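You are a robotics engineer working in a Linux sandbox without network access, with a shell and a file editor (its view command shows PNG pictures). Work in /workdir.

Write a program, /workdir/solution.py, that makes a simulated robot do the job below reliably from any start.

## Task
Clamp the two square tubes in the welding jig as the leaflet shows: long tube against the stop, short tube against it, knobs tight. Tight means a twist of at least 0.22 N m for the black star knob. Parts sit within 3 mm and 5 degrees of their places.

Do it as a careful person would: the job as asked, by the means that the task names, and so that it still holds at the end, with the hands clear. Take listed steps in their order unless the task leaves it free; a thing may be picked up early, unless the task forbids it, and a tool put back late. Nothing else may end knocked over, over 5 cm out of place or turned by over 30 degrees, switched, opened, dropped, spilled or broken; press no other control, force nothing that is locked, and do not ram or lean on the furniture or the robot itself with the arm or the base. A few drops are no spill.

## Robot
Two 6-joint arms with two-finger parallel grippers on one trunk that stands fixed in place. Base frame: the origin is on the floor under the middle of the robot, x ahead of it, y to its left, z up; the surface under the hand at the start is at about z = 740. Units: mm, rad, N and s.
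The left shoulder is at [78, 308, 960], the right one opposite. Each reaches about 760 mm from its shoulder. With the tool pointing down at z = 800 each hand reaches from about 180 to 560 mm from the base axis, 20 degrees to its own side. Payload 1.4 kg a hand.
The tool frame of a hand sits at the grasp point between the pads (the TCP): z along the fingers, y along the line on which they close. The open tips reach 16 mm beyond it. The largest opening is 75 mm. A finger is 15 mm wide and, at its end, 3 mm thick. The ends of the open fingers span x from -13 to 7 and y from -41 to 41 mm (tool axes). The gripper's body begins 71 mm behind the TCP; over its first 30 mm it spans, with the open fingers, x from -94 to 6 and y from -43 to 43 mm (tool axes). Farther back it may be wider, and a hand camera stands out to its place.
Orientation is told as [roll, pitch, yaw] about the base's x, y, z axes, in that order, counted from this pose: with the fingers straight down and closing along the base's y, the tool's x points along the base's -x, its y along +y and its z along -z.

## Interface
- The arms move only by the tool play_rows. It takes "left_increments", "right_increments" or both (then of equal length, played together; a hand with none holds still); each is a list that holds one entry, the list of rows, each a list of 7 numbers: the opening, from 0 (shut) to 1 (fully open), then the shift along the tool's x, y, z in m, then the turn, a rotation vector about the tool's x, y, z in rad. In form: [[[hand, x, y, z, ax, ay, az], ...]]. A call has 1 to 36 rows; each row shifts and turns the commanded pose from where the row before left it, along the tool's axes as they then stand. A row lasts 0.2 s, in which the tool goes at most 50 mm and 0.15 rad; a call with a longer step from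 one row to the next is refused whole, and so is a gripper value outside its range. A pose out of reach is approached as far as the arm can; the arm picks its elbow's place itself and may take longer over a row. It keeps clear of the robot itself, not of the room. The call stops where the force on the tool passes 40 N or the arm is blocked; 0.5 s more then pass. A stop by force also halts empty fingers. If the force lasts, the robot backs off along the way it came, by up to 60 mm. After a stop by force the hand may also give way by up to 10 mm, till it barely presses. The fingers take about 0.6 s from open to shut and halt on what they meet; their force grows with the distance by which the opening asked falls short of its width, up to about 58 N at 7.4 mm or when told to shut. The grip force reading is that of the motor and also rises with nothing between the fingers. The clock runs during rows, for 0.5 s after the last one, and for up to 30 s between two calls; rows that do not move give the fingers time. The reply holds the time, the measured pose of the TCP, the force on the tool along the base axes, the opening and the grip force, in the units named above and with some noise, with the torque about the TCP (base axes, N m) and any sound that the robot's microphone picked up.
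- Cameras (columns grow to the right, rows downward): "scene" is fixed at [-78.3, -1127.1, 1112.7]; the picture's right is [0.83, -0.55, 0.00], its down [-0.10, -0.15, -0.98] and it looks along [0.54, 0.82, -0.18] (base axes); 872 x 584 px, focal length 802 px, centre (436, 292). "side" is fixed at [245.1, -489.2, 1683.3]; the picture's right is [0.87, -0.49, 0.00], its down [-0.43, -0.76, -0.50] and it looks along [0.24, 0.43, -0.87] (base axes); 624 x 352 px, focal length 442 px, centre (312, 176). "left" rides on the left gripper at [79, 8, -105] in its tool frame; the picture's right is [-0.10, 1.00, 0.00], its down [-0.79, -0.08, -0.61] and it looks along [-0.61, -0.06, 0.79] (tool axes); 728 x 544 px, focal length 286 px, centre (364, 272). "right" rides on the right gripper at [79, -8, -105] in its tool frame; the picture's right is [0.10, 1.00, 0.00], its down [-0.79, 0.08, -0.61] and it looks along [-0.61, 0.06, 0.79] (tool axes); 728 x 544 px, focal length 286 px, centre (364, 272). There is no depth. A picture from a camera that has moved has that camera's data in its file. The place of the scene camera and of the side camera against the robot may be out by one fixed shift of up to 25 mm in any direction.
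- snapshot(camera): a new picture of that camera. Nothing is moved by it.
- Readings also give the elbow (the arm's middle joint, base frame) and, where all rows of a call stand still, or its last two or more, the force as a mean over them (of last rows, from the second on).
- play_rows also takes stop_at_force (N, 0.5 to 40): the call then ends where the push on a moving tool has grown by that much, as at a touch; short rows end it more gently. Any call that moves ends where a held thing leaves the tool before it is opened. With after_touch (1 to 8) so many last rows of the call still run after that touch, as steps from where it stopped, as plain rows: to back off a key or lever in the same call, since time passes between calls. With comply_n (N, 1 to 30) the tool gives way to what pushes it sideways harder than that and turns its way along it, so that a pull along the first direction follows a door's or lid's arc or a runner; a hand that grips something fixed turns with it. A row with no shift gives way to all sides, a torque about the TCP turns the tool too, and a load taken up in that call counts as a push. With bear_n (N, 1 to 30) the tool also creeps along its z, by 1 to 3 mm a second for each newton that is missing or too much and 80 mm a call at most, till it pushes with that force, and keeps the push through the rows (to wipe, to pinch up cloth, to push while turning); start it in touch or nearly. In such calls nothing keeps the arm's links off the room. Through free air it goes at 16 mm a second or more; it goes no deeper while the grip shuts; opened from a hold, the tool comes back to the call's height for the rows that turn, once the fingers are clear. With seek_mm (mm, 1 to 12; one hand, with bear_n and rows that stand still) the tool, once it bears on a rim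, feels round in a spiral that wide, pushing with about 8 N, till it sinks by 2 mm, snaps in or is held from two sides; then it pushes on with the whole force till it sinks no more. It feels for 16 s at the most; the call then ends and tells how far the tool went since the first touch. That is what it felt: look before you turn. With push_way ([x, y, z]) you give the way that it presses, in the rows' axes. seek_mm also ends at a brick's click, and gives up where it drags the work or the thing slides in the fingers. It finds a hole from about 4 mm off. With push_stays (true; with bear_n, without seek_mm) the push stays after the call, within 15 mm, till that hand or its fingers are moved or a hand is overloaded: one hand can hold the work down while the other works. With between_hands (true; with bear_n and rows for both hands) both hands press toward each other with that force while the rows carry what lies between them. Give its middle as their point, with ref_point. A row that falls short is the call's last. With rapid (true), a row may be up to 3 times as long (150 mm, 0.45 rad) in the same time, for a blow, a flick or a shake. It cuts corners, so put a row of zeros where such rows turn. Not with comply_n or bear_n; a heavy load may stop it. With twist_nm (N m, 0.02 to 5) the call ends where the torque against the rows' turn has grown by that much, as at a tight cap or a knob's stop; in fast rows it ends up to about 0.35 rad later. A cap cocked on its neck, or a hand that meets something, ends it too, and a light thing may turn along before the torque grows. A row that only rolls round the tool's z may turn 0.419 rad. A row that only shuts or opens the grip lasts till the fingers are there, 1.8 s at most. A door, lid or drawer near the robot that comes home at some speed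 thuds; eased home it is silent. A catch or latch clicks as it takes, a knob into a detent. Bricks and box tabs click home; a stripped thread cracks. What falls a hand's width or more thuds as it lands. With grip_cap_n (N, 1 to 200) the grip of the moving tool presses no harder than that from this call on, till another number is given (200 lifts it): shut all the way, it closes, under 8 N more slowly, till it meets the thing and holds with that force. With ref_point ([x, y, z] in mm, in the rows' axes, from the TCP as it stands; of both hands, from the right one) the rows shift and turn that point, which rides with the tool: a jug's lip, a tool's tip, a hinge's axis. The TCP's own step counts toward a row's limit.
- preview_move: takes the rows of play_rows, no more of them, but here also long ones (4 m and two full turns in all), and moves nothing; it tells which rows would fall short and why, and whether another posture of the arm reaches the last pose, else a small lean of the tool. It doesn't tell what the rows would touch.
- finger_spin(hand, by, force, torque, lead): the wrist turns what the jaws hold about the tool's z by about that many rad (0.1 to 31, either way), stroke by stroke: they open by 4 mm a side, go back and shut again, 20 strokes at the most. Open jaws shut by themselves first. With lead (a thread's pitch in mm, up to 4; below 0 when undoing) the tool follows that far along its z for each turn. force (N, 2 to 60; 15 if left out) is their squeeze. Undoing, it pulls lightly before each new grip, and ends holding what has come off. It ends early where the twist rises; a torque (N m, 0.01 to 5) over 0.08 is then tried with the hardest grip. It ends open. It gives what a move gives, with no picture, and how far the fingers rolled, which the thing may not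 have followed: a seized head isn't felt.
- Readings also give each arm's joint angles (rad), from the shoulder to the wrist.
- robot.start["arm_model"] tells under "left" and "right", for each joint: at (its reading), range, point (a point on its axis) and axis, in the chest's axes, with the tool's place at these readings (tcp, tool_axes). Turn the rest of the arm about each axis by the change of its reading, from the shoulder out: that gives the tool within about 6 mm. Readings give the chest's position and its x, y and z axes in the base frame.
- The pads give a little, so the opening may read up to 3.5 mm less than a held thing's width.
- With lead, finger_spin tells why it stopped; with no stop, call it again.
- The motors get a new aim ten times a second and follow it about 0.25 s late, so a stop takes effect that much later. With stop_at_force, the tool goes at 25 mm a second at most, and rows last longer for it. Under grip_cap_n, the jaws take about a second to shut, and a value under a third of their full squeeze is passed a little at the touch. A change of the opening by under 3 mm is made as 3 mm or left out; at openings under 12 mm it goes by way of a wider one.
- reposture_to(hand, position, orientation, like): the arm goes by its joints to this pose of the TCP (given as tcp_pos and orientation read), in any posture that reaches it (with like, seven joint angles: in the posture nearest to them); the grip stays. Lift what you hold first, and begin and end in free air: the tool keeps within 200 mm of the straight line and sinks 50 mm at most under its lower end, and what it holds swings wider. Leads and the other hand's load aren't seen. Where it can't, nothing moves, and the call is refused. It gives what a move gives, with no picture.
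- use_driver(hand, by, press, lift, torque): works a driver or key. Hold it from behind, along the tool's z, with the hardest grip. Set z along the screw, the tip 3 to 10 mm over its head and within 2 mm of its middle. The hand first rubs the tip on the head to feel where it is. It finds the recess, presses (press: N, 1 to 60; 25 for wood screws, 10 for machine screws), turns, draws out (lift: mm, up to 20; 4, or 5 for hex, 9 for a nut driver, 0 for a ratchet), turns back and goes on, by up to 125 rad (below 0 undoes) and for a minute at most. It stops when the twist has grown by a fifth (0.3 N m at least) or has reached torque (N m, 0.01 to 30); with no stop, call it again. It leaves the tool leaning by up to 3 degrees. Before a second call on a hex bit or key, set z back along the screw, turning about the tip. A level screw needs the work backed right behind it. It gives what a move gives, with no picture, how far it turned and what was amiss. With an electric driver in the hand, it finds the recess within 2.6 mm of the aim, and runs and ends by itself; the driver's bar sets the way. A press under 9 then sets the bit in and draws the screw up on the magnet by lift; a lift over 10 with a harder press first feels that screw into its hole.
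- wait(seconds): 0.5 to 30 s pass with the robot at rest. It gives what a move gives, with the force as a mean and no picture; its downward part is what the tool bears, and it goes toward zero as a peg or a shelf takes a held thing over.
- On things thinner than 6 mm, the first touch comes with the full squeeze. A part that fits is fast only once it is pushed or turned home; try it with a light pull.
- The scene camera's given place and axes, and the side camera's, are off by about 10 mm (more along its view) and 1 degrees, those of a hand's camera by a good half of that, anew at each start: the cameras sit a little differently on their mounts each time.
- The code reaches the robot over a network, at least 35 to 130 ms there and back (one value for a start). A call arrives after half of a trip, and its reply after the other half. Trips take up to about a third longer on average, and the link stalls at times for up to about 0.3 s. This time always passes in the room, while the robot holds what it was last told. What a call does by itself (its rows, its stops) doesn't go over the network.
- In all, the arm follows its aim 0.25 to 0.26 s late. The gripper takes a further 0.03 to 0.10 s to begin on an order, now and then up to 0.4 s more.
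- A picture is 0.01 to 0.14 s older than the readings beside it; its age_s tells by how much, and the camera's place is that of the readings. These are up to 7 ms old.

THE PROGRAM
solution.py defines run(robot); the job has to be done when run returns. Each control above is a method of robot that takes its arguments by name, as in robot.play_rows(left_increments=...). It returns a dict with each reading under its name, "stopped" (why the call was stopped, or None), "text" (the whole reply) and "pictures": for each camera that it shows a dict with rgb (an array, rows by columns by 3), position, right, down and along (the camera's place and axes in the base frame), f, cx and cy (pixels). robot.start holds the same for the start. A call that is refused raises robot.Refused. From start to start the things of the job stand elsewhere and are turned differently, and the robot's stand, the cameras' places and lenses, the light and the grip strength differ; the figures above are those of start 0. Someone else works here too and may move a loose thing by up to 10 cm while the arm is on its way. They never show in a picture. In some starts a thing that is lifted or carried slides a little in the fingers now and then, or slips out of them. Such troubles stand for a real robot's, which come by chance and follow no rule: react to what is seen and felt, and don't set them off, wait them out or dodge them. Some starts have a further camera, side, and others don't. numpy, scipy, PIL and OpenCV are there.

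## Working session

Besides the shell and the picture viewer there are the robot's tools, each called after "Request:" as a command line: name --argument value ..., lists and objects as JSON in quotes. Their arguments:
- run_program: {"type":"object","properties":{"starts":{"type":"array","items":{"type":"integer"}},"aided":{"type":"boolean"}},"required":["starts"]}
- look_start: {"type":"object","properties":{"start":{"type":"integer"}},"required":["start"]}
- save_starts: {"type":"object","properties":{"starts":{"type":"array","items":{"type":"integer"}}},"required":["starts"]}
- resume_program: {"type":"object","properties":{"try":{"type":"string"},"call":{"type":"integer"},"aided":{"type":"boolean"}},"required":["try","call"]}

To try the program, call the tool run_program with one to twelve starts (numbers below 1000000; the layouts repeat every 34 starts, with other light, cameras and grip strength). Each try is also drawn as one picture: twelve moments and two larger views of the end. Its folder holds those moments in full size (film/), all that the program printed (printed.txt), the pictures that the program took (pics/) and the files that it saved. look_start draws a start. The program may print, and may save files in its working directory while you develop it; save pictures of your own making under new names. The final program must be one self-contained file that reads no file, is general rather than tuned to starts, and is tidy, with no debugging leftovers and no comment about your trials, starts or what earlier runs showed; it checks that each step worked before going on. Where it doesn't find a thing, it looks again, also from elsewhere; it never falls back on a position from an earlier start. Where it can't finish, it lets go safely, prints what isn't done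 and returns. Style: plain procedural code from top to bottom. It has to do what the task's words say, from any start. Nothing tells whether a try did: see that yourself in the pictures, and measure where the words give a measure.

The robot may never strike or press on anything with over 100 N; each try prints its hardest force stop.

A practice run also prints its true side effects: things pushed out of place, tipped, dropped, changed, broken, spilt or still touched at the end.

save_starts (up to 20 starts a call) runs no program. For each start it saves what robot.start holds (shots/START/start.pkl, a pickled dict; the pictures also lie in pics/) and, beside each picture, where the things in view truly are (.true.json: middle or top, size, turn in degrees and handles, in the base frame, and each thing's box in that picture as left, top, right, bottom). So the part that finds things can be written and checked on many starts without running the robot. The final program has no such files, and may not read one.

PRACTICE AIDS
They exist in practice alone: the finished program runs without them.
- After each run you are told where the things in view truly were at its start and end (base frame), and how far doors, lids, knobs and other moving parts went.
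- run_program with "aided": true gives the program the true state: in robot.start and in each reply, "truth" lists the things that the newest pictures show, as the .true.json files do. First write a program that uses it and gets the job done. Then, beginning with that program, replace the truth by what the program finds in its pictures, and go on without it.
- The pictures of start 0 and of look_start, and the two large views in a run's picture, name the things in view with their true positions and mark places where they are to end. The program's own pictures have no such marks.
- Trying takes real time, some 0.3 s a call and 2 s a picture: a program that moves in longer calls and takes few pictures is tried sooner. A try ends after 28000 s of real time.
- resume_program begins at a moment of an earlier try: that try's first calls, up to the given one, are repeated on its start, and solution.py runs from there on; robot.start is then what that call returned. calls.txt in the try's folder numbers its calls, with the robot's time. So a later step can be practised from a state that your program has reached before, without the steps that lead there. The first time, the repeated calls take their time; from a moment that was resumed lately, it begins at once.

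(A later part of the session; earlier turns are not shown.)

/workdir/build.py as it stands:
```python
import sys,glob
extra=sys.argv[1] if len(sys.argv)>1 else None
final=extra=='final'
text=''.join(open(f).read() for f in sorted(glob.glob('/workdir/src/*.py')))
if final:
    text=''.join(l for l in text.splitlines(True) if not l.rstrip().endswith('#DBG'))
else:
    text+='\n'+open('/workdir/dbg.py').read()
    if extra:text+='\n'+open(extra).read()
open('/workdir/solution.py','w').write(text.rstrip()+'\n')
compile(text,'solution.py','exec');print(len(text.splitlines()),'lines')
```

```bash
cd /workdir && wc -l src/*.py dbg.py build.py && cat src/a_geom.py src/b_arm.py
```

```text
  306 src/a_geom.py
  120 src/b_arm.py
  146 src/c_fit.py
   86 src/d_calib.py
  289 src/e_move.py
  252 src/f_find.py
  162 src/g_plan.py
  307 src/h_act.py
  135 src/i_job.py
   34 dbg.py
   11 build.py
 1848 total
"""Clamp two square tubes in the welding jig, in the order of the leaflet.

All poses are 4x4 matrices in millimetres in the jig's frame: the origin is the middle of
the plate's top, x points away from the yellow stripe and z up. Each arm calibrates itself
against the plate's hole pattern. Parts are found by fitting their edges in the pictures of
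the hand cameras, and are regripped or passed on where one grip can't take them to their place.
"""
import contextlib
import functools
import itertools

import cv2
import numpy as np
from scipy.optimize import least_squares
from scipy.spatial import ConvexHull
from scipy.spatial.transform import Rotation

PI = np.pi
DEG = PI / 180
X, Y, Z = np.eye(3)
HANDS = ("left", "right")
BENCH = -26.0
SLAB = 18.0
PIN = 16.0


class Record:
    """A bundle of named values."""

    def __init__(self, **fields):
        self.__dict__.update(fields)


class Trouble(Exception):
    """A step did not work out."""


# ---------------------------------------------------------------- geometry

def turn(axis, angle):
    return cv2.Rodrigues(np.asarray(axis, float) * angle)[0]


def frame(place=(0, 0, 0), axes=None):
    pose = np.eye(4)
    pose[:3, 3] = place
    if axes is not None:
        pose[:3, :3] = axes
    return pose


def spins(axis, angles):
    """A stack of turns about the x, y or z axis."""
    first, second = (axis + 1) % 3, (axis + 2) % 3
    axes = np.zeros(np.shape(angles) + (3, 3))
    axes[..., axis, axis] = 1
    axes[..., first, first] = axes[..., second, second] = np.cos(angles)
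    axes[..., second, first] = np.sin(angles)
    axes[..., first, second] = -np.sin(angles)
    return axes


def frames(places, axes):
    poses = np.zeros(np.broadcast_shapes(np.shape(places)[:-1], np.shape(axes)[:-2]) + (4, 4))
    poses[..., :3, :3], poses[..., :3, 3], poses[..., 3, 3] = axes, places, 1
    return poses


def spun(axis, angle, place=(0, 0, 0)):
    return frame(place, turn(axis, angle))


def inverse(pose):
    return frame(-pose[:3, :3].T @ pose[:3, 3], pose[:3, :3].T)


def carry(pose, points):
    return np.asarray(points, float) @ pose[:3, :3].T + pose[:3, 3]


def carry_all(poses, points):
    return points @ np.swapaxes(poses[:, :3, :3], 1, 2) + poses[:, None, :3, 3]


def unit(vectors):
    return vectors / np.maximum(np.linalg.norm(vectors, axis=-1, keepdims=True), 1e-9)


def size(vector):
    return float(np.linalg.norm(vector))


def rotation_vector(axes):
    return Rotation.from_matrix(axes).as_rotvec()


def shifted(poses, shifts):
    return frames(poses[..., :3, 3] + shifts, poses[..., :3, :3])


def nudged(pose, change, pivot):
    """The pose shifted by change[:3] and turned by change[3:] about the pivot."""
    axes = turn(change[3:], 1)
    return frame(pivot + change[:3] - axes @ pivot, axes) @ pose


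def difference(pose, origin, pivot):
    """The change that takes origin to pose, for a pivot in their own frame."""
    return np.r_[carry(pose, pivot) - carry(origin, pivot),
                 rotation_vector(pose[:3, :3] @ origin[:3, :3].T)]


def slope(pose):
    return float(np.arccos(np.clip(pose[2, 2], -1, 1)))


def heading(pose):
    return float(np.arctan2(pose[1, 0], pose[0, 0]))


# ---------------------------------------------------------------- shapes

def circle(radius, z, middle=(0, 0), count=28):
    angles = np.arange(count) * 2 * PI / count
    return np.c_[middle[0] + radius * np.cos(angles), middle[1] + radius * np.sin(angles),
                 np.full(count, float(z))]


def rectangle(x0, x1, y0, y1, z):
    return np.array([[x0, y0, z], [x1, y0, z], [x1, y1, z], [x0, y1, z]], float)


def edge_points(start, end, first, second, step):
    """Points along an edge: place, direction, and the normals of the two faces."""
    count = max(1, round(size(end - start) / step))
    places = start + np.outer((np.arange(count) + 0.5) / count, end - start)
    return np.c_[places, np.tile(np.r_[unit(end - start), first, second], (count, 1))]


def marking(outline, normal, step=2.5):
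    ends = np.roll(outline, -1, 0)
    return np.vstack([edge_points(a, b, normal, normal, step) for a, b in zip(outline, ends)])


def loft_edges(low, high, step=2.5):
    """Edges of the body between two outlines that run anticlockwise about low -> high."""
    up = unit(high.mean(0) - low.mean(0))
    next_low, next_high = np.roll(low, -1, 0), np.roll(high, -1, 0)
    sides = unit(np.cross(next_low - low, high - low))
    edges = []
    for i, side in enumerate(sides):
        edges += [edge_points(low[i], next_low[i], -up, side, step),
                  edge_points(high[i], next_high[i], up, side, step),
                  edge_points(low[i], high[i], sides[i - 1], side, step)]
    return np.vstack(edges)


def solid(corners):
    """A convex body: its corners and the planes that bound it."""
    hull = ConvexHull(corners)
    planes = np.unique(hull.equations.round(4), axis=0)
    return Record(corners=hull.points[hull.vertices], planes=planes)


def block(x0, x1, y0, y1, z0, z1):
    return solid(np.vstack([rectangle(x0, x1, y0, y1, z0), rectangle(x0, x1, y0, y1, z1)]))


def shape(lofts, marks=(), solids=None, step=2.5):
    """A rigid thing made of lofts; solids stand in for them where they aren't convex."""
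    edges = np.vstack([loft_edges(low, high, step) for low, high in lofts] + list(marks))
    bend = np.sum(edges[:, 6:9] * edges[:, 9:12], axis=1)
    solids = solids or [solid(np.vstack(loft)) for loft in lofts]
    corners = np.vstack([body.corners for body in solids])
    low, high = corners.min(0), corners.max(0)
    return Record(edges=edges, sharp=(bend < 0.85) | (bend > 0.99999), solids=solids, corners=corners,
                  bounds=[block(*np.c_[low, high].ravel())], middle=(low + high) / 2, radius=size(high - low) / 2)


def profile(points, x):
    return np.array([[x, y, z] for y, z in points], float)


def pin_lofts():
    return [(circle(7.8, -14.5), circle(7.8, 0)), (circle(6.3, -PIN), circle(7.8, -14.5))]


def cradle_shape():
    wall = [(13.1, 8), (13.1, 20.4), (14.8, 24), (19, 24), (19, 0)]
    outline = wall[::-1] + [(-y, z) for y, z in wall]
    solids = [block(-11, 11, -19, 19, 0, 8), solid(np.vstack(sum(pin_lofts(), ())))]
    solids += [solid([[x, side * y, z] for y, z in wall + [(13.1, 0)] for x in (-11, 11)]) for side in (-1, 1)]
    return shape([(profile(outline, -11), profile(outline, 11)), *pin_lofts()], solids=solids, step=2)


def stop_shape():
    body = (circle(11.5, 0), circle(11.5, 34))
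    return shape([body, *pin_lofts()], solids=[solid(np.vstack(body)), solid(np.vstack(sum(pin_lofts(), ())))])


def knob_shape():
    radii = 16.2 + 1.5 * np.cos(np.arange(36) * PI / 3)
    star = circle(1, 0, count=36) * radii[:, None]
    under, over = star + 14 * Z, star + np.outer(np.minimum(43 - radii, 28), Z)
    hub = (circle(10, 0), circle(10, 14))
    solids = [solid(np.vstack(hub)), solid(np.vstack([circle(14.5, 14, count=12), circle(14.5, 28, count=12)]))]
    solids += [solid(np.vstack([ring[(lobe + np.array([-1, 0, 1, 17, 18, 19])) % 36] for ring in (under, over)]))
               for lobe in (0, 6, 12)]
    marks = [marking(circle(4.1, 28, count=12), Z), marking(circle(4.6, 0, count=12), -Z), marking(circle(15, 28), Z)]
    return shape([(under, over), hub], marks, solids)


def tube_shape(length):
    square = [(-12.5, -12.5), (12.5, -12.5), (12.5, 12.5), (-12.5, 12.5)]
    return shape([(profile(square, -length / 2), profile(square, length / 2))], step=3)


def bridge_shape():
    outline = [(-72, 0), (-64.5, 0), (-64.5, 33), (64.5, 33), (64.5, 0), (72, 0), (72, 41), (-72, 41)]
    solids = [block(-11, 11, -72, 72, 33, 41), block(-11, 11, -72, -64.5, 0, 33), block(-11, 11, 64.5, 72, 0, 33)]
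    marks = [marking(circle(4.6, z, (0, y), 16), normal, 2) for y in (-45, 45) for z, normal in ((41, Z), (33, -Z))]
    return shape([(profile(outline, -11), profile(outline, 11))], marks, solids, step=3)


def slab_shape(depth, width):
    low, high = (rectangle(-depth / 2, depth / 2, -width / 2, width / 2, z) for z in (0, SLAB))
    return shape([], [marking(high, Z, 8)], [solid(np.vstack([low, high]))])


HOLES = np.array([[x, y, 0.0] for x in (-50, 0, 50) for y in (-100, -50, 0, 50, 100)])
RINGS = [(50, 50), (50, -50), (0, 0), (-50, 0), (50, 100)]
STUDS = [(-25, 45), (-25, -45)]
STUD_TOP = 55.0


def plate_shape():
    slab = (rectangle(-85, 85, -135, 135, -12), rectangle(-85, 85, -135, 135, 0))
    marks = [marking(circle(8.15, 0, hole, 16), Z) for hole in HOLES]
    marks += [marking(circle(12.6, 0, ring, 16), Z, 5) for ring in RINGS]
    marks.append(marking(rectangle(-82.4, -71.9, -131, 131, 0), Z, 6))
    solids = [block(-85, 85, -135, 135, BENCH, 0)]
    solids += [solid(np.vstack([circle(4.6, z, stud, 8) for z in (0, STUD_TOP)])) for stud in STUDS]
    plate = shape([slab], marks, solids, step=8)
    on_top = plate.edges[:, 2] > -0.1
    plate.edges, plate.sharp = plate.edges[on_top], plate.sharp[on_top]
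    return plate


def leaflet_shape():
    """The room behind the plate in which the leaflet leans, as a flight of steps."""
    steps = [block(235 + 25 * k, 600, -255, min(222 + 10 * k, 260), BENCH, BENCH + 40 * (k + 1)) for k in range(8)]
    return shape([], [marking(rectangle(235, 600, -255, 222, BENCH), Z, 500)], steps)


SHAPES = {"plate": plate_shape(), "board": slab_shape(280, 240), "rack": slab_shape(240, 160),
          "cradle": cradle_shape(), "stop": stop_shape(), "knob": knob_shape(),
          "long tube": tube_shape(200), "short tube": tube_shape(120), "bridge": bridge_shape(),
          "leaflet": leaflet_shape()}
SHAPES["cradle"].core = np.array([[x, y, z] for x in (-6, 6) for y, z in ((0, 3), (-16, 6), (16, 6), (-16, 17), (16, 17))])
SHAPES["stop"].core = np.vstack([circle(6, z, count=4) for z in (8, 26)])
SHAPES["knob"].core = circle(10, 20, count=8)
SHAPES["bridge"].core = np.outer(np.arange(-60, 61, 15), Y) + 37 * Z
SHAPES["long tube"].core = np.outer(np.arange(-80, 81, 20), X)
SHAPES["short tube"].core = np.outer(np.arange(-40, 41, 10), X)

# Sections of a finger: z, x of its far edge, and its thickness.
FINGER = [(16, -8, 3), (-10, -30, 7.5), (-30, -50, 15.5), (-44, -78, 21.5), (-52, -94, 25), (-66, -94, 25)]
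FINGER_FRONT = 6.0
FULL_OPENING = 75.0


def finger_sections(width, side):
    inner = side * width / 2
    return [rectangle(far, FINGER_FRONT, inner, inner + side * thick, z) for z, far, thick in FINGER]


def hand_solids(width):
    """Fingers and body of a gripper in its tool frame."""
    solids = [block(-94, 7, -52, 52, -101, -63)]
    for side in (-1, 1):
        sections = finger_sections(width, side)
        solids += [solid(np.vstack(pair)) for pair in zip(sections, sections[1:])]
    return solids


def surface(corners, step):
    """Points on the faces of a body with eight corners, given as two rings of four."""
    counts = [int(np.ceil(size(corners[k] - corners[0]) / step)) + 1 for k in (1, 3, 4)]
    grid = np.stack(np.meshgrid(*[np.linspace(0, 1, count) for count in counts]), -1).reshape(-1, 3)
    u, v, w = grid[np.any((grid == 0) | (grid == 1), axis=1)].T
    ring = np.c_[(1 - u) * (1 - v), u * (1 - v), u * v, (1 - u) * v]
    return np.c_[ring * (1 - w[:, None]), ring * w[:, None]] @ corners


@functools.lru_cache
def hand_points(width):
    """Points on the fingers, body, wrist and camera of a gripper."""
    boxes = [(-94, 7, -52, 52, -101, -66), (-84, -4, -40, 40, -200, -101), (73, 97, -20, 20, -125, -101)]
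    points = [surface(np.vstack([rectangle(*box[:4], z) for z in box[4:]]), 20) for box in boxes]
    for side in (-1, 1):
        sections = finger_sections(width, side)
        points += [surface(np.vstack(pair), step) for pair, step in
                   zip(zip(sections, sections[1:]), (6, 8, 12, 16, 20))]
    return np.unique(np.vstack(points).round(1), axis=0)


# ---------------------------------------------------------------- the arms' kinematics

SIDE = {"left": 1, "right": -1}
TOOL_DOWN = np.diag([-1.0, 1.0, -1.0])
WRIST_TO_TCP = np.array([44, 0, 166.3])
UPPER_ARM, FOREARM, CRANK, WRIST_LINK = 264.0, np.hypot(245, 60), np.arctan2(60, 245), 74.0
JOINT_LOW = np.array([-2.2, -0.9, CRANK + 0.2, -1.49, -1.49, -2.01])
JOINT_HIGH = np.array([2.2, 2.0, 2.75, 1.49, 1.49, 2.01])
FRICTION_LAG = np.array([2, 6, 1, 3, 4, 3]) * 1e-3

# How an arm differs from its readings: base (6), joint zeros (5), sag (4), play (6), camera (6).
USUAL_FLAWS = np.r_[np.zeros(11), np.array([0.04, 0.04, 0.36, 0.8, -0.09, -0.02, 0, -0.02, -0.045, -0.05]) * DEG,
                    np.zeros(6)]
FLAW_SPREADS = np.r_[60, 60, 20, np.array([1.2, 1.2, 10, 2, 2, 2.5, 2.5, 3, 0.03, 0.04, 0.2, 0.3]) * DEG,
                     np.full(6, 0.03 * DEG), 5, 5, 5, np.full(3, 0.6 * DEG)]


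def shoulder(hand):
    return np.array([60.0, 300.0 * SIDE[hand], 960.0])


def linkage(hand, joints):
    """The tool's pose in the base frame, and a point on and the direction of each joint's axis."""
    axes = spins(2, joints[..., 0])
    place = shoulder(hand) + 0 * axes[..., 0]
    pivots, directions = [place], [axes[..., 2]]
    links = [(20, 0, 0), (0, 0, UPPER_ARM), (245, 0, 60), (0, 0, -WRIST_LINK), (0, 0, 0)]
    for joint, (link, axis, zero) in enumerate(zip(links, (1, 1, 1, 0, 2), (0, PI / 2, PI / 2, 0, 0)), 1):
        place = place + axes @ np.array(link, float)
        pivots.append(place)
        directions.append(axes[..., axis])
        axes = axes @ spins(axis, joints[..., joint] - zero)
    axes = axes @ TOOL_DOWN
    return frames(place + axes @ WRIST_TO_TCP, axes), np.stack(pivots, -2), np.stack(directions, -2)


def forward(hand, joints):
    return linkage(hand, joints)[0]


def backward(hand, poses):
    """Joint angles for tool poses in the base frame; those out of reach get a straight elbow."""
    wrist = poses[..., :3, 3] - poses[..., :3, :3] @ WRIST_TO_TCP - shoulder(hand)
    swing = np.arctan2(wrist[..., 1], wrist[..., 0])
    rest = spins(2, -swing) @ poses[..., :3, :3] @ TOOL_DOWN
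    pitch = np.arctan2(rest[..., 0, 2], rest[..., 2, 2])
    out = np.hypot(wrist[..., 0], wrist[..., 1]) + WRIST_LINK * np.sin(pitch) - 20
    up = wrist[..., 2] + WRIST_LINK * np.cos(pitch)
    bend = np.arccos(np.clip((out ** 2 + up ** 2 - UPPER_ARM ** 2 - FOREARM ** 2) / (2 * UPPER_ARM * FOREARM), -1, 1))
    lift = np.arctan2(out, up) - np.arctan2(FOREARM * np.sin(bend), UPPER_ARM + FOREARM * np.cos(bend))
    return np.stack([swing, lift, bend + CRANK, pitch + PI - lift - bend - CRANK,
                     np.arcsin(np.clip(-rest[..., 1, 2], -1, 1)), np.arctan2(rest[..., 1, 0], rest[..., 1, 1])], -1)


def gravity_torques(hand, joints):
    """What the arm's own weight puts on each joint, in N m."""
    tool, pivots, directions = linkage(hand, joints)
    wrist, along = pivots[..., 4, :], tool[..., :3, 2]
    masses = [(1.4, pivots[..., 1:3, :].mean(-2)), (1.0, pivots[..., 2:4, :].mean(-2)), (0.45, wrist),
              (0.35, wrist + 25 * along), (0.7, wrist + 80 * along)]
    torques = np.zeros(joints.shape)
    for carriers, (mass, middle) in enumerate(masses, 2):
        moments = np.cross(middle[..., None, :] - pivots, -9.81e-3 * mass * Z)
        torques[..., :carriers] += np.sum(moments * directions, -1)[..., :carriers]
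    return torques


def joint_errors(hand, flaws, joints, sense):
    sag = gravity_torques(hand, joints) * np.r_[0, flaws[11:15], 0]
    return np.r_[0, flaws[6:11]] + sag + flaws[15:21] * sense


def base_pose(arm, flaws):
    """The robot's base frame, as this arm sees it in the jig's frame."""
    return arm.base @ nudged(np.eye(4), flaws[:6], shoulder(arm.hand))


def true_tool(arm, joints, sense=0, flaws=None):
    """Where the tool really is at these readings."""
    flaws = arm.flaws if flaws is None else flaws
    return base_pose(arm, flaws) @ forward(arm.hand, joints + joint_errors(arm.hand, flaws, joints, sense))


def solve(arm, poses):
    """The readings at which the tool really has these poses, and which of them can be reached."""
    bent = backward(arm.hand, inverse(base_pose(arm, arm.flaws)) @ poses)
    joints = bent - joint_errors(arm.hand, arm.flaws, bent, 0)
    joints = bent - joint_errors(arm.hand, arm.flaws, joints, 0)
    return joints, within_limits(joints) & (bent[..., 2] > CRANK + 0.1)


def within_limits(joints):
    return np.all((joints > JOINT_LOW) & (joints < JOINT_HIGH), axis=-1)


def orthonormal(columns):
    left, _, right = np.linalg.svd(np.transpose(columns))
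    return left @ right


def camera_mount(hand, flaws=np.zeros(27)):
    side = SIDE[hand]
    axes = orthonormal([[-0.0975 * side, 0.9952, 0], [-0.787, -0.077 * side, -0.6121],
                        [-0.6092, -0.0596 * side, 0.7908]])
    return frame([79.2, 7.8 * side, -105] + flaws[21:24], turn(flaws[24:27], 1) @ axes)


def joints_read(hand, reply):
    angles, side = reply[hand + "_joint angles"], SIDE[hand]
    return np.array([-side * angles[0], angles[1], angles[3], angles[4], side * (angles[5] - PI / 2), side * angles[6]])


def refined(hand, joints, pose):
    """The coarse joint readings, brought into line with a finer reading of the tool's pose."""
    tool, pivots, directions = linkage(hand, joints)
    rates = np.r_[np.cross(directions, tool[:3, 3] - pivots).T, 200 * directions.T]
    change = difference(pose, tool, np.zeros(3)) * [1, 1, 1, 200, 200, 200]
    return joints + np.linalg.solve(rates.T @ rates + 30 ** 2 * np.eye(6), rates.T @ change)
```

```bash
cd /workdir && cat src/c_fit.py src/d_calib.py
```

```text
# ---------------------------------------------------------------- fitting edges

def project(view, points):
    """Pixels and depths of points."""
    local = (points - view.camera[:3, 3]) @ view.camera[:3, :3]
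    depth = np.maximum(local[..., 2], 1e-3)
    return local[..., :2] / depth[..., None] * view.focal + view.centre, depth


def rays(view, pixels):
    pixels = np.asarray(pixels, float)
    local = np.concatenate([(pixels - view.centre) / view.focal, np.ones(pixels.shape[:-1] + (1,))], -1)
    return local @ view.camera[:3, :3].T


def on_level(view, pixels, z):
    """Where the rays of pixels meet a level plane."""
    along, eye = rays(view, pixels), view.camera[:3, 3]
    return eye + along * ((z - eye[2]) / np.minimum(along[..., 2:], -1e-3))


def sample(image, pixels):
    pixels = pixels.astype(np.float32)
    return cv2.remap(image, pixels[..., 0], pixels[..., 1], cv2.INTER_LINEAR,
                     borderMode=cv2.BORDER_REPLICATE).astype(np.float32)


def hidden(points, eye, solids, margin):
    """Which points the solids, grown by the margin, hide from the eye."""
    covered = np.zeros(len(points), bool)
    for body in solids:
        outside = points @ body.planes[:, :3].T + body.planes[:, 3] - margin
        rate = (eye - points) @ body.planes[:, :3].T
        crossing = -outside / np.where(np.abs(rate) < 1e-9, 1e-9, rate)
        enter = np.where(rate < 0, crossing, 0).max(1)
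        leave = np.where(rate >= 0, crossing, 1).min(1)
        covered |= np.minimum(leave, 1) > np.maximum(enter, 0)
    return covered


def in_sight(view, points, others):
    """Which points lie in the picture, behind neither the hand nor other things."""
    pixels, depth = project(view, points)
    height, width = view.clear.shape
    seen = (depth > 20) & np.all((pixels > 4) & (pixels < [width - 5, height - 5]), axis=1)
    columns, rows = np.clip(pixels.round(), 0, [width - 1, height - 1]).astype(int).T
    doubtful = seen & ~view.clear[rows, columns]
    if doubtful.any():
        into = inverse(view.tool)
        seen[doubtful] = ~hidden(carry(into, points[doubtful]), carry(into, view.camera[:3, 3]), view.hand, 1.5)
    for thing in [*others, *view.held]:
        into, model = inverse(thing.pose), SHAPES[thing.kind]
        local, eye = carry(into, points[seen]), carry(into, view.camera[:3, 3])
        near = hidden(local, eye, model.bounds, thing.halo)
        if near.any():
            near[near] = hidden(local[near], eye, model.solids, thing.halo)
            seen[seen] = ~near
    return seen


def visible_edges(view, model, pose, others):
    eye = carry(inverse(pose), view.camera[:3, 3])
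    sight = eye - model.edges[:, :3]
    first = np.sum(sight * model.edges[:, 6:9], axis=1) > 0
    second = np.sum(sight * model.edges[:, 9:12], axis=1) > 0
    edges = model.edges[(first != second) | (first & model.sharp)]
    edges = edges[~hidden(edges[:, :3], eye, model.solids, -0.2)]
    return edges[in_sight(view, carry(pose, edges[:, :3]), others)]


def find_edges(view, pixels, across, spread):
    """Along each line, the offset of the likeliest edge and how clear that edge is."""
    reach = int(np.ceil(2.5 * spread)) + 2
    offsets = np.arange(-reach, reach + 0.1, 0.5)
    lines = pixels[:, None] + offsets[:, None] * across[:, None]
    along = across[:, None, ::-1] * [1, -1]
    colours = sample(view.image, lines + 0.8 * along) + sample(view.image, lines - 0.8 * along)
    change = (colours[:, 3:] - colours[:, :-3]) / (colours[:, 3:] + colours[:, :-3] + 100).mean(2, keepdims=True) ** 0.5
    grey = change.mean(2)
    strength = np.sqrt(grey ** 2 + 2 * ((change - grey[..., None]) ** 2).sum(2))
    before, here, after = strength[:, :-2], strength[:, 1:-1], strength[:, 2:]
    places = offsets[2:-3] + 0.25 + 0.25 * (after - before) / np.maximum(2 * here - before - after, 1e-6)
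    clarity = np.where((here >= before) & (here > after), here ** 2 / (here ** 2 + 0.4), 0)
    best = np.argmax(clarity * here ** 0.3 * np.exp(-0.5 * np.minimum((places / spread) ** 2, 50)), axis=1)
    rows = np.arange(len(pixels))
    clarity = clarity[rows, best]
    return np.where(clarity > 0, places[rows, best], 0), clarity


def edge_equations(view, edges, pose, pivot, spread):
    """Offsets of the picture's edges from the model's, and their rates with a nudge."""
    points = carry(pose, edges[:, :3])
    pixels, depth = project(view, points)
    along = unit(project(view, points + 0.1 * edges[:, 3:6] @ pose[:3, :3].T)[0] - pixels)
    across = along[:, ::-1] * [1, -1]
    offsets, clarity = find_edges(view, pixels, across, spread)
    radial = np.sum(across * (pixels - view.centre), axis=1)
    pull = np.c_[across * view.focal, -radial] / depth[:, None] @ view.camera[:3, :3].T
    return np.c_[pull, np.cross(points - pivot, pull)], offsets, clarity


def leeway(shift, angle, axes=np.eye(3), lever=np.zeros(3)):
    """The weight of a guess that holds to so many mm and degrees along the axes, at a lever's end."""
    spreads = np.r_[np.broadcast_to(shift, 3), np.broadcast_to(angle, 3) * DEG]
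    basis = np.kron(np.eye(2), axes)
    basis[3:, :3] = np.cross(lever, axes.T).T
    return basis @ np.diag(spreads ** -2.0) @ basis.T


def fit_pose(views, model, guess, prior, others=(), spreads=(4, 3, 2, 1.5, 1, 1), slack=0.8):
    """Move the model from the guess onto the edges in the views, each of which may be off by the slack."""
    give = np.diag(np.repeat([slack, 0.15 * DEG * slack], 3) ** 2)
    fit = Record(pose=guess, score=0.0, count=0, weight=np.zeros((6, 6)))
    errors = {view: np.zeros(6) for view in views}
    for step, spread in enumerate(spreads):
        pivot = carry(fit.pose, model.middle)
        if step % 3 == 0:
            seen = {view: visible_edges(view, model, fit.pose, others) for view in views}
        found = {view: edge_equations(view, edges, nudged(fit.pose, errors[view], pivot), pivot, spread)
                 for view, edges in seen.items() if len(edges)}
        if not found:
            break
        drift = difference(fit.pose, guess, model.middle)
        moves = {view: np.zeros(6) for view in found}
        for _ in range(3):
            terms = {}
            for view, (rates, offsets, clarity) in found.items():
                trusted = rates.T * 0.3 * clarity / (1 + ((offsets - rates @ moves[view]) / spread) ** 2) ** 2
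                soften = np.linalg.inv(np.eye(6) + trusted @ rates @ give)
                terms[view] = soften @ trusted @ rates, soften @ trusted @ (offsets + rates @ errors[view])
            fit.weight, pull = map(sum, zip(*terms.values()))
            change = np.linalg.solve(fit.weight + prior, pull - prior @ drift)
            moves = {view: change + give @ (pull - weight @ change) - errors[view] for view, (weight, pull) in terms.items()}
        marks = [clarity * np.exp(-0.5 * (offsets - rates @ moves[view]) ** 2) for view, (rates, offsets, clarity) in found.items()]
        for view in found:
            errors[view] = errors[view] + moves[view] - change
        fit.pose = nudged(fit.pose, change, pivot)
        fit.score, fit.count = float(np.concatenate(marks).mean()), sum(map(len, marks))
    return fit


def best_of(fits):
    """The fit that the pictures bear out best; one with few edges in sight counts for less."""
    return max(fits, key=lambda fit: fit.score * fit.count / (fit.count + 20))


# ---------------------------------------------------------------- the plate as each arm's gauge

def flatten(view, z, low, high, step):
    """The picture as seen from straight above at one level, and where it is valid."""
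    grid = np.meshgrid(np.arange(low[0], high[0], step), np.arange(low[1], high[1], step), [z], indexing="ij")
    pixels, depth = project(view, np.stack(grid, -1)[:, :, 0])
    pixels = np.where(depth[..., None] > 20, pixels, -10).astype(np.float32)
    valid = cv2.remap(view.clear.astype(np.uint8), pixels[..., 0], pixels[..., 1], cv2.INTER_NEAREST) > 0
    return sample(view.image, pixels), valid


def disc(radius, reach):
    offsets = np.arange(-reach, reach + 1)
    inside = np.clip(radius + 0.5 - np.hypot(*np.meshgrid(offsets, offsets)), 0, 1)
    return (inside / inside.sum()).astype(np.float32)


def find_plate(view, middle, reach):
    """The plate's pose from its grid of dark holes, searched within reach of a place."""
    step, low = 2.0, middle[:2] - reach - 140
    flat, valid = flatten(view, middle[2], low, middle[:2] + reach + 140, step)
    grey = np.log(flat.max(2) + 8)
    angles = np.arange(12) * PI / 6
    around = np.stack([np.roll(cv2.blur(grey, (2, 2)), (round(7 * np.cos(a)), round(7 * np.sin(a))), (0, 1))
                       for a in angles])
    darker = np.sort(around, axis=0)[2] - cv2.filter2D(grey, -1, disc(2.5, 3))
    holes = np.clip(darker / 0.4, 0, 1) * cv2.erode(valid.astype(np.uint8), np.ones((9, 9)))
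    holes = cv2.blur(cv2.dilate(holes.astype(np.float32), np.ones((2, 2))), (3, 3))
    rows, columns = holes.shape
    found = []
    for angle, scale in itertools.product(np.arange(-90, 90, 3) * DEG, (0.9, 0.95, 1, 1.05, 1.1)):
        spots = 70 + np.round(HOLES @ turn(Z, angle).T * scale / step).astype(int)
        votes = sum(holes[i:rows - 140 + i, j:columns - 140 + j] for i, j, _ in spots)
        peak = np.unravel_index(votes.argmax(), votes.shape)
        found.append((votes.max(), angle, scale, np.r_[low + step * (np.array(peak) + 70), middle[2]]))
    eye, plate = view.camera[:3, 3], SHAPES["plate"]
    guesses = [frame(middle)] + [spun(Z, angle, eye + (place - eye) / scale)
                                 for _, angle, scale, place in sorted(found, key=lambda entry: -entry[0])[:4]]
    best = best_of(fit_pose([view], plate, guess, leeway(20, 6), (), (4, 4, 3, 3, 2, 2, 1), 0) for guess in guesses)
    best = best_of(fit_pose([view], plate, best.pose @ spun(Z, half, hole), leeway(5, 2), (), (2, 1), 0)
                   for half in (0, PI) for hole in HOLES)
    return fit_pose([view], plate, best.pose, leeway(5, 2), slack=0)


def sight_plate(arm, view, fit):
    """Keep a view of the plate as evidence of the arm's flaws."""
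    weight = fit.weight @ np.linalg.inv(np.eye(6) + np.linalg.inv(leeway(0.3, 0.08)) @ fit.weight)
    values, vectors = np.linalg.eigh((weight + weight.T) / 2)
    arm.sightings.append(Record(joints=view.joints, sense=view.sense, camera=inverse(fit.pose) @ view.camera,
                                gauge=np.sqrt(np.maximum(values, 0))[:, None] * vectors.T))


def calibrate(arm):
    """Fit the arm's flaws to all its sightings of the plate."""
    joints, senses, cameras, gauges = (np.array([getattr(sighting, name) for sighting in arm.sightings])
                                       for name in ("joints", "sense", "camera", "gauge"))
    plates, pivot = np.linalg.inv(cameras), SHAPES["plate"].middle

    def misfits(scaled):
        flaws = USUAL_FLAWS + scaled * FLAW_SPREADS
        seen = true_tool(arm, joints, senses, flaws) @ camera_mount(arm.hand, flaws) @ plates
        changes = np.c_[seen[:, :3, :3] @ pivot + seen[:, :3, 3] - pivot, rotation_vector(seen[:, :3, :3])]
        errors = np.einsum("nij,nj->ni", gauges, changes)
        return np.r_[(errors / (1 + (errors ** 2).sum(1, keepdims=True) / 20) ** 0.4).ravel(), scaled]

    best = least_squares(misfits, (arm.flaws - USUAL_FLAWS) / FLAW_SPREADS, method="lm", max_nfev=600)
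    arm.flaws = USUAL_FLAWS + best.x * FLAW_SPREADS
    arm.misfit = float(np.sqrt(np.mean(best.fun[:-len(best.x)] ** 2)))


def make_view(arm, picture):
    """A picture with the true pose of its camera."""
    reported = frame(picture["position"], orthonormal([picture[name] for name in ("right", "down", "along")]))
    joints = refined(arm.hand, arm.joints, reported @ inverse(camera_mount(arm.hand)))
    tool = true_tool(arm, joints, arm.sense)
    view = Record(image=picture["rgb"], focal=picture["f"], centre=np.array([picture["cx"], picture["cy"]]) - 0.5,
                  camera=tool @ camera_mount(arm.hand, arm.flaws), tool=tool, joints=joints, sense=arm.sense,
                  hand=hand_solids(arm.width), held=[], arm=arm)
    covered = np.zeros(view.image.shape[:2], np.uint8)
    for body in view.hand:
        pixels = project(view, carry(tool, body.corners))[0]
        cv2.fillConvexPoly(covered, cv2.convexHull(np.clip(pixels, -2e3, 2e3).round().astype(np.int32)), 1)
    view.clear = cv2.dilate(covered, np.ones((15, 15))) == 0
    return view
```

```bash
cd /workdir && cat src/e_move.py
```

```text
# ---------------------------------------------------------------- keeping clear

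MAP_LOW, MAP_STEP, MAP_SIZE = np.array([-600.0, -900.0]), 2.0, (600, 900)
BEAM = block(-150, 152, -430, 430, 800, 872)


def map_cells(points):
    return np.clip(((points[..., :2] - MAP_LOW) / MAP_STEP).round().astype(int), 0, np.array(MAP_SIZE) - 1)


def height_map(cell, margin, without=()):
    """How high things stand at each place, each widened by the margin."""
    bodies = [carry(thing.pose, body.corners) for thing in cell.things if thing not in without
              for body in SHAPES[thing.kind].solids]
    bodies.append(carry(cell.arms[0].base, BEAM.corners))
    heights = np.full(MAP_SIZE, BENCH, np.float32)
    for corners in sorted(bodies, key=lambda corners: corners[:, 2].max()):
        outline = cv2.convexHull(map_cells(corners)[:, ::-1].astype(np.int32))
        cv2.fillConvexPoly(heights, outline, float(corners[:, 2].max()))
    reach = round(margin / MAP_STEP)
    return np.maximum(cv2.dilate(heights, (disc(reach, reach) > 0).astype(np.uint8)), cell.ground)


def clearance(heights, poses, points):
    """For each pose, how far its lowest point stays above the map."""
    gaps = np.empty(len(poses))
    for start in range(0, len(poses), 500):
        placed = carry_all(poses[start:start + 500], points)
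        cells = map_cells(placed)
        gaps[start:start + 500] = (placed[..., 2] - heights[cells[..., 0], cells[..., 1]]).min(1)
    return gaps


def outline_of(arm):
    """Points on the hand and on what it holds, in the tool frame."""
    points = hand_points(round(max(arm.width, arm.opening)))
    if arm.held:
        points = np.vstack([points, carry(arm.grip, SHAPES[arm.held.kind].edges[::3, :3])])
    return points


def eased(arm, poses):
    """Readings for the poses, each leaned about its TCP by as little as puts it in reach."""
    leans = np.repeat(np.r_[np.arange(0, 10, 0.25), np.arange(10, 50.0)], 2) * np.tile([-DEG, DEG], 80)
    outward = poses[:, :3, 3] - carry(arm.base, shoulder(arm.hand))
    facing = spins(2, np.arctan2(outward[:, 1], outward[:, 0]))[:, None]
    axes = facing @ spins(1, leans) @ np.swapaxes(facing, 2, 3) @ poses[:, None, :3, :3]
    joints, reachable = solve(arm, frames(poses[:, None, :3, 3], axes))
    rows, first = np.arange(len(poses)), reachable.argmax(1)
    return joints[rows, first], reachable[rows, first]


def straight(start, end, step):
    """Poses on the way from start to end, without the start."""
    change = difference(end, start, np.zeros(3))
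    count = int(np.ceil(max(size(change[:3]), 200 * size(change[3:]), 1e-3) / step))
    return np.array([nudged(start, change * k / count, start[:3, 3]) for k in range(1, count + 1)])


def divided(hand, waypoints, pace):
    """A path through the waypoints in joint space, in steps that one row can take."""
    path = [waypoints[0]]
    for end in waypoints[1:]:
        for count in range(1, 200):
            piece = np.linspace(path[-1], end, count + 1)
            steps = rows_between(forward(hand, piece))
            if max(np.linalg.norm(steps[:, :3], axis=1).max() / 0.048,
                   np.linalg.norm(steps[:, 3:], axis=1).max() / 0.145) < pace:
                break
        path += list(piece[1:])


def rows_between(poses):
    steps = np.linalg.inv(poses[:-1]) @ poses[1:]
    return np.c_[steps[:, :3, 3] / 1000, rotation_vector(steps[:, :3, :3])]


def rising(arm, joints, rise):
    """Waypoints straight up from these readings, as far as the arm gets."""
    lifts = np.outer(np.arange(20, rise + 1, 20), Z)
    if not len(lifts):
        return [joints]
    path, reachable = eased(arm, shifted(true_tool(arm, joints), lifts))
    return [joints, *path[np.cumprod(reachable) > 0]]


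def route(cell, arm, goal, margin=14):
    """Waypoints to the goal that go up, across and down as far as the things between ask for."""
    heights, points = height_map(cell, margin, [arm.held]), outline_of(arm)
    best, widest = None, -np.inf
    for out, back in sorted(itertools.product((0, 40, 80, 140), repeat=2), key=sum):
        ascent, descent = rising(arm, arm.joints, out), rising(arm, goal, back)[::-1]
        for arch in (0, 0.2, 0.4):
            across = [ascent[-1], descent[0]]
            if arch:
                across.insert(1, np.mean(across, axis=0) - [0, arch, 0, 0, 0, 0])
            gap = clearance(heights, true_tool(arm, divided(arm.hand, across, 0.5)), points).min()
            if gap > widest + 2:
                best, widest = ascent[:-1] + across + descent[1:], gap
            if gap > 16:
                return best
    if widest < 0 and margin > 4:
        return route(cell, arm, goal, 4)
    if widest < 0:
        raise Trouble("no free way for the %s arm" % arm.hand)
    return best


# ---------------------------------------------------------------- moving

def note(arm, reply):
    """Take in the readings of a reply."""
    axes = Rotation.from_euler("xyz", reply[arm.hand + "_orientation"]).as_matrix() @ TOOL_DOWN
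    arm.joints = refined(arm.hand, joints_read(arm.hand, reply), frame(reply[arm.hand + "_tcp_pos"], axes))
    arm.width = reply[arm.hand + "_gripper_width"]
    arm.force = np.array(reply[arm.hand + "_wrist_force"])
    arm.reply = reply
    return reply


def play(arm, aims, **options):
    """Lead the arm through commanded poses in the base frame. Tells whether it went all the way."""
    steps = rows_between(np.array([arm.aim, *aims]))
    rows = np.c_[np.full(len(steps), arm.opening / FULL_OPENING), steps].tolist()
    for start in range(0, len(rows), 36):
        reply = note(arm, arm.robot.play_rows(**{arm.hand + "_increments": [rows[start:start + 36]]}, **options))
        if reply["stopped"] or "short" in reply["text"]:
            log("  stopped:", reply["stopped"], [line for line in reply["text"].split("\n") if "short" in line])  #DBG
            arm.aim, arm.aim_known = forward(arm.hand, arm.joints), False
            return False
    arm.aim = aims[-1]
    return True


def follow(arm, waypoints, pace=1.0, free=True, **options):
    """Go through readings, commanding ahead of them by what the joints' friction holds back.

    What is left over at the end of a move through free air is made up for in the next ones.
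    """
    path = np.array([arm.joints, *waypoints])
    commands = [backward(arm.hand, arm.aim)]
    for before, after in zip(path, path[1:]):
        arm.sense = np.where(np.abs(after - before) > 1e-3, np.sign(after - before), arm.sense)
        commands.append(after + FRICTION_LAG * arm.sense)
    aims = list(forward(arm.hand, divided(arm.hand, commands, pace)[1:]))
    if not play(arm, aims + aims[-1:] * 2, **options):
        return False
    if free:
        arm.aim = forward(arm.hand, commands[-1] + (0.4 if arm.aim_known else 1) * (arm.joints - path[-1]))
        arm.aim_known = True
    return True


def tool_of(arm):
    return true_tool(arm, arm.joints, arm.sense)


def glide(arm, tool, pace=0.4, **options):
    """Move the tool on a straight line."""
    joints, reachable = eased(arm, straight(tool_of(arm), tool, 18))
    if not reachable[0]:
        raise Trouble("the %s arm is at the end of its reach" % arm.hand)
    return follow(arm, joints[np.cumprod(reachable) > 0], pace, **options)


def set_fingers(arm, opening):
    arm.opening = min(opening, FULL_OPENING)
    play(arm, [arm.aim] * 2)


def travel(cell, arm, goal):
    for _ in range(3):
        if follow(arm, route(cell, arm, goal)[1:], 0.7 if arm.held else 1.0) and np.abs(arm.joints - goal).max() < 0.1:
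            return
    raise Trouble("the %s arm is held up" % arm.hand)


def travel_above(cell, arm, tool, height):
    joints, reachable = eased(arm, shifted(tool, height * Z)[None])
    if not reachable[0]:
        raise Trouble("a place is out of the %s arm's reach" % arm.hand)
    travel(cell, arm, joints[0])


def park(cell, arm):
    travel(cell, arm, backward(arm.hand, frame([250, 490 * SIDE[arm.hand], 990], TOOL_DOWN)))


def take_turn(cell, arm):
    """Get the other arm out of the way."""
    if cell.working not in (None, arm):
        park(cell, cell.working)
    cell.working = arm


def look(cell, arm):
    view = make_view(arm, arm.robot.snapshot(camera=arm.hand)["pictures"][arm.hand])
    cell.views.append(view)
    return view


def viewpoints(cell, arm, target, near, far, steep):
    """Free postures that show the target ahead of the fingers, and the directions it is seen from."""
    count, draw = 2500, cell.random.uniform
    axes = spins(2, draw(-PI, PI, count)) @ spins(1, draw(-1.1, 0.7, count)) @ spins(0, draw(-0.7, 0.7, count)) @ TOOL_DOWN
    mount = camera_mount(arm.hand, arm.flaws)
    sight = unit(np.c_[draw(-0.25, 0.25, count), draw(-0.55, -0.35, count), np.ones(count)]) @ mount[:3, :3].T
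    offsets = mount[:3, 3] + sight * draw(near, far, (count, 1))
    poses = frames(target - np.einsum("nij,nj->ni", axes, offsets), axes)
    directions = -np.einsum("nij,nj->ni", axes, sight)
    joints, good = solve(arm, poses)
    good &= (directions[:, 2] > steep) & (joints[:, 2] > CRANK + 0.35)
    good[good] = clearance(height_map(cell, 24), poses[good], hand_points(FULL_OPENING)[::2]) > 24
    if good.sum() < 5 and far < 600:
        return viewpoints(cell, arm, target, near, far + 50, steep - 0.05)
    if not good.any():
        raise Trouble("the %s hand can't get a view" % arm.hand)
    return joints[good], directions[good]


def lock_on_plate(cell, arm):
    """Find the plate and set the arm's base frame by it."""
    target, reach = np.zeros(3), 240
    for attempt in range(10):
        joints, directions = viewpoints(cell, arm, target, 300, 360, 0.8)
        travel(cell, arm, joints[np.argmax(directions[:, 2] - 0.1 * np.abs(joints - arm.joints).max(1))])
        fit = find_plate(look(cell, arm), target, reach)
        log("plate", arm.hand, fit.score, fit.count, fit.pose[:3, 3])  #DBG
        if fit.score < 0.55 or fit.count < 150:
            target, reach = np.r_[cell.random.uniform(-1, 1, 2) * [100, 200], 0], 240
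            continue
        arm.base = spun(Z, -heading(fit.pose)) @ frame(-fit.pose[:3, 3] * [1, 1, 0]) @ arm.base
        if size(fit.pose[:2, 3]) < 35 and abs(heading(fit.pose)) < 0.2 and fit.score > 0.7:
            return
        target, reach = np.zeros(3), 120
    raise Trouble("the jig's plate is not to be seen")


def gauge_arm(cell, arm):
    """Look at the plate from postures that differ widely, and calibrate the arm."""
    joints, directions = viewpoints(cell, arm, np.zeros(3), 190, 330, 0.6)
    spaced = np.c_[joints * [2, 1, 1, 1, 1.5, 0.8], directions]
    chosen = [directions[:, 2].argmax()]
    while len(chosen) < 20:
        chosen.append(np.linalg.norm(spaced[:, None] - spaced[chosen], axis=2).min(1).argmax())
    while chosen and len(arm.sightings) < 12:
        wanted = chosen[:12 - len(arm.sightings)]
        nearest = min(wanted, key=lambda k: np.abs(joints[k] - arm.joints).max())
        chosen.remove(nearest)
        travel(cell, arm, joints[nearest])
        view = look(cell, arm)
        fit = find_plate(view, np.zeros(3), 30)
        if fit.score > 0.6 and fit.count > 150 and abs(heading(fit.pose)) < 0.3:
            sight_plate(arm, view, fit)
            calibrate(arm)
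        log("gauge", arm.hand, fit.score, fit.count, fit.pose[:3, 3])  #DBG
    if len(arm.sightings) < 6:
        raise Trouble("the %s arm can't be calibrated on the plate" % arm.hand)
    log("flaws", arm.misfit, arm.flaws[:3], arm.flaws[3:21] / DEG, arm.flaws[21:24], arm.flaws[24:] / DEG)  #DBG


def set_up(robot):
    fixtures = [Record(kind=kind, pose=np.eye(4), halo=halo, placed=True) for kind, halo in (("plate", 0), ("leaflet", -60))]
    cell = Record(arms=[], things=fixtures, views=[], ground=STUD_TOP + 10, working=None, last_seen={},
                  random=np.random.default_rng(0))
    for hand in HANDS:
        arm = Record(robot=robot, hand=hand, base=frame([-465, -80, BENCH - 740]), flaws=USUAL_FLAWS.copy(),
                     sightings=[], sense=np.zeros(6), opening=FULL_OPENING, held=None, grip=None, aim_known=False)
        note(arm, robot.start)
        arm.aim = forward(hand, arm.joints)
        cell.arms.append(arm)
    return cell


def look_at(cell, arm, target, near, far, count, steep=0.6):
    """Take pictures of a place from directions that differ."""
    joints, directions = viewpoints(cell, arm, target, near, far, steep)
    taken, views = [], []
    for _ in range(count):
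        novelty = np.min([np.linalg.norm(directions - other, axis=1) for other in taken + [-Z]], axis=0)
        merit = np.minimum(novelty, 0.75) + 0.4 * directions[:, 2] - 0.1 * np.abs(joints - arm.joints).max(1)
        choice = merit.argmax()
        travel(cell, arm, joints[choice])
        taken.append(directions[choice])
        views.append(look(cell, arm))
    return views
```

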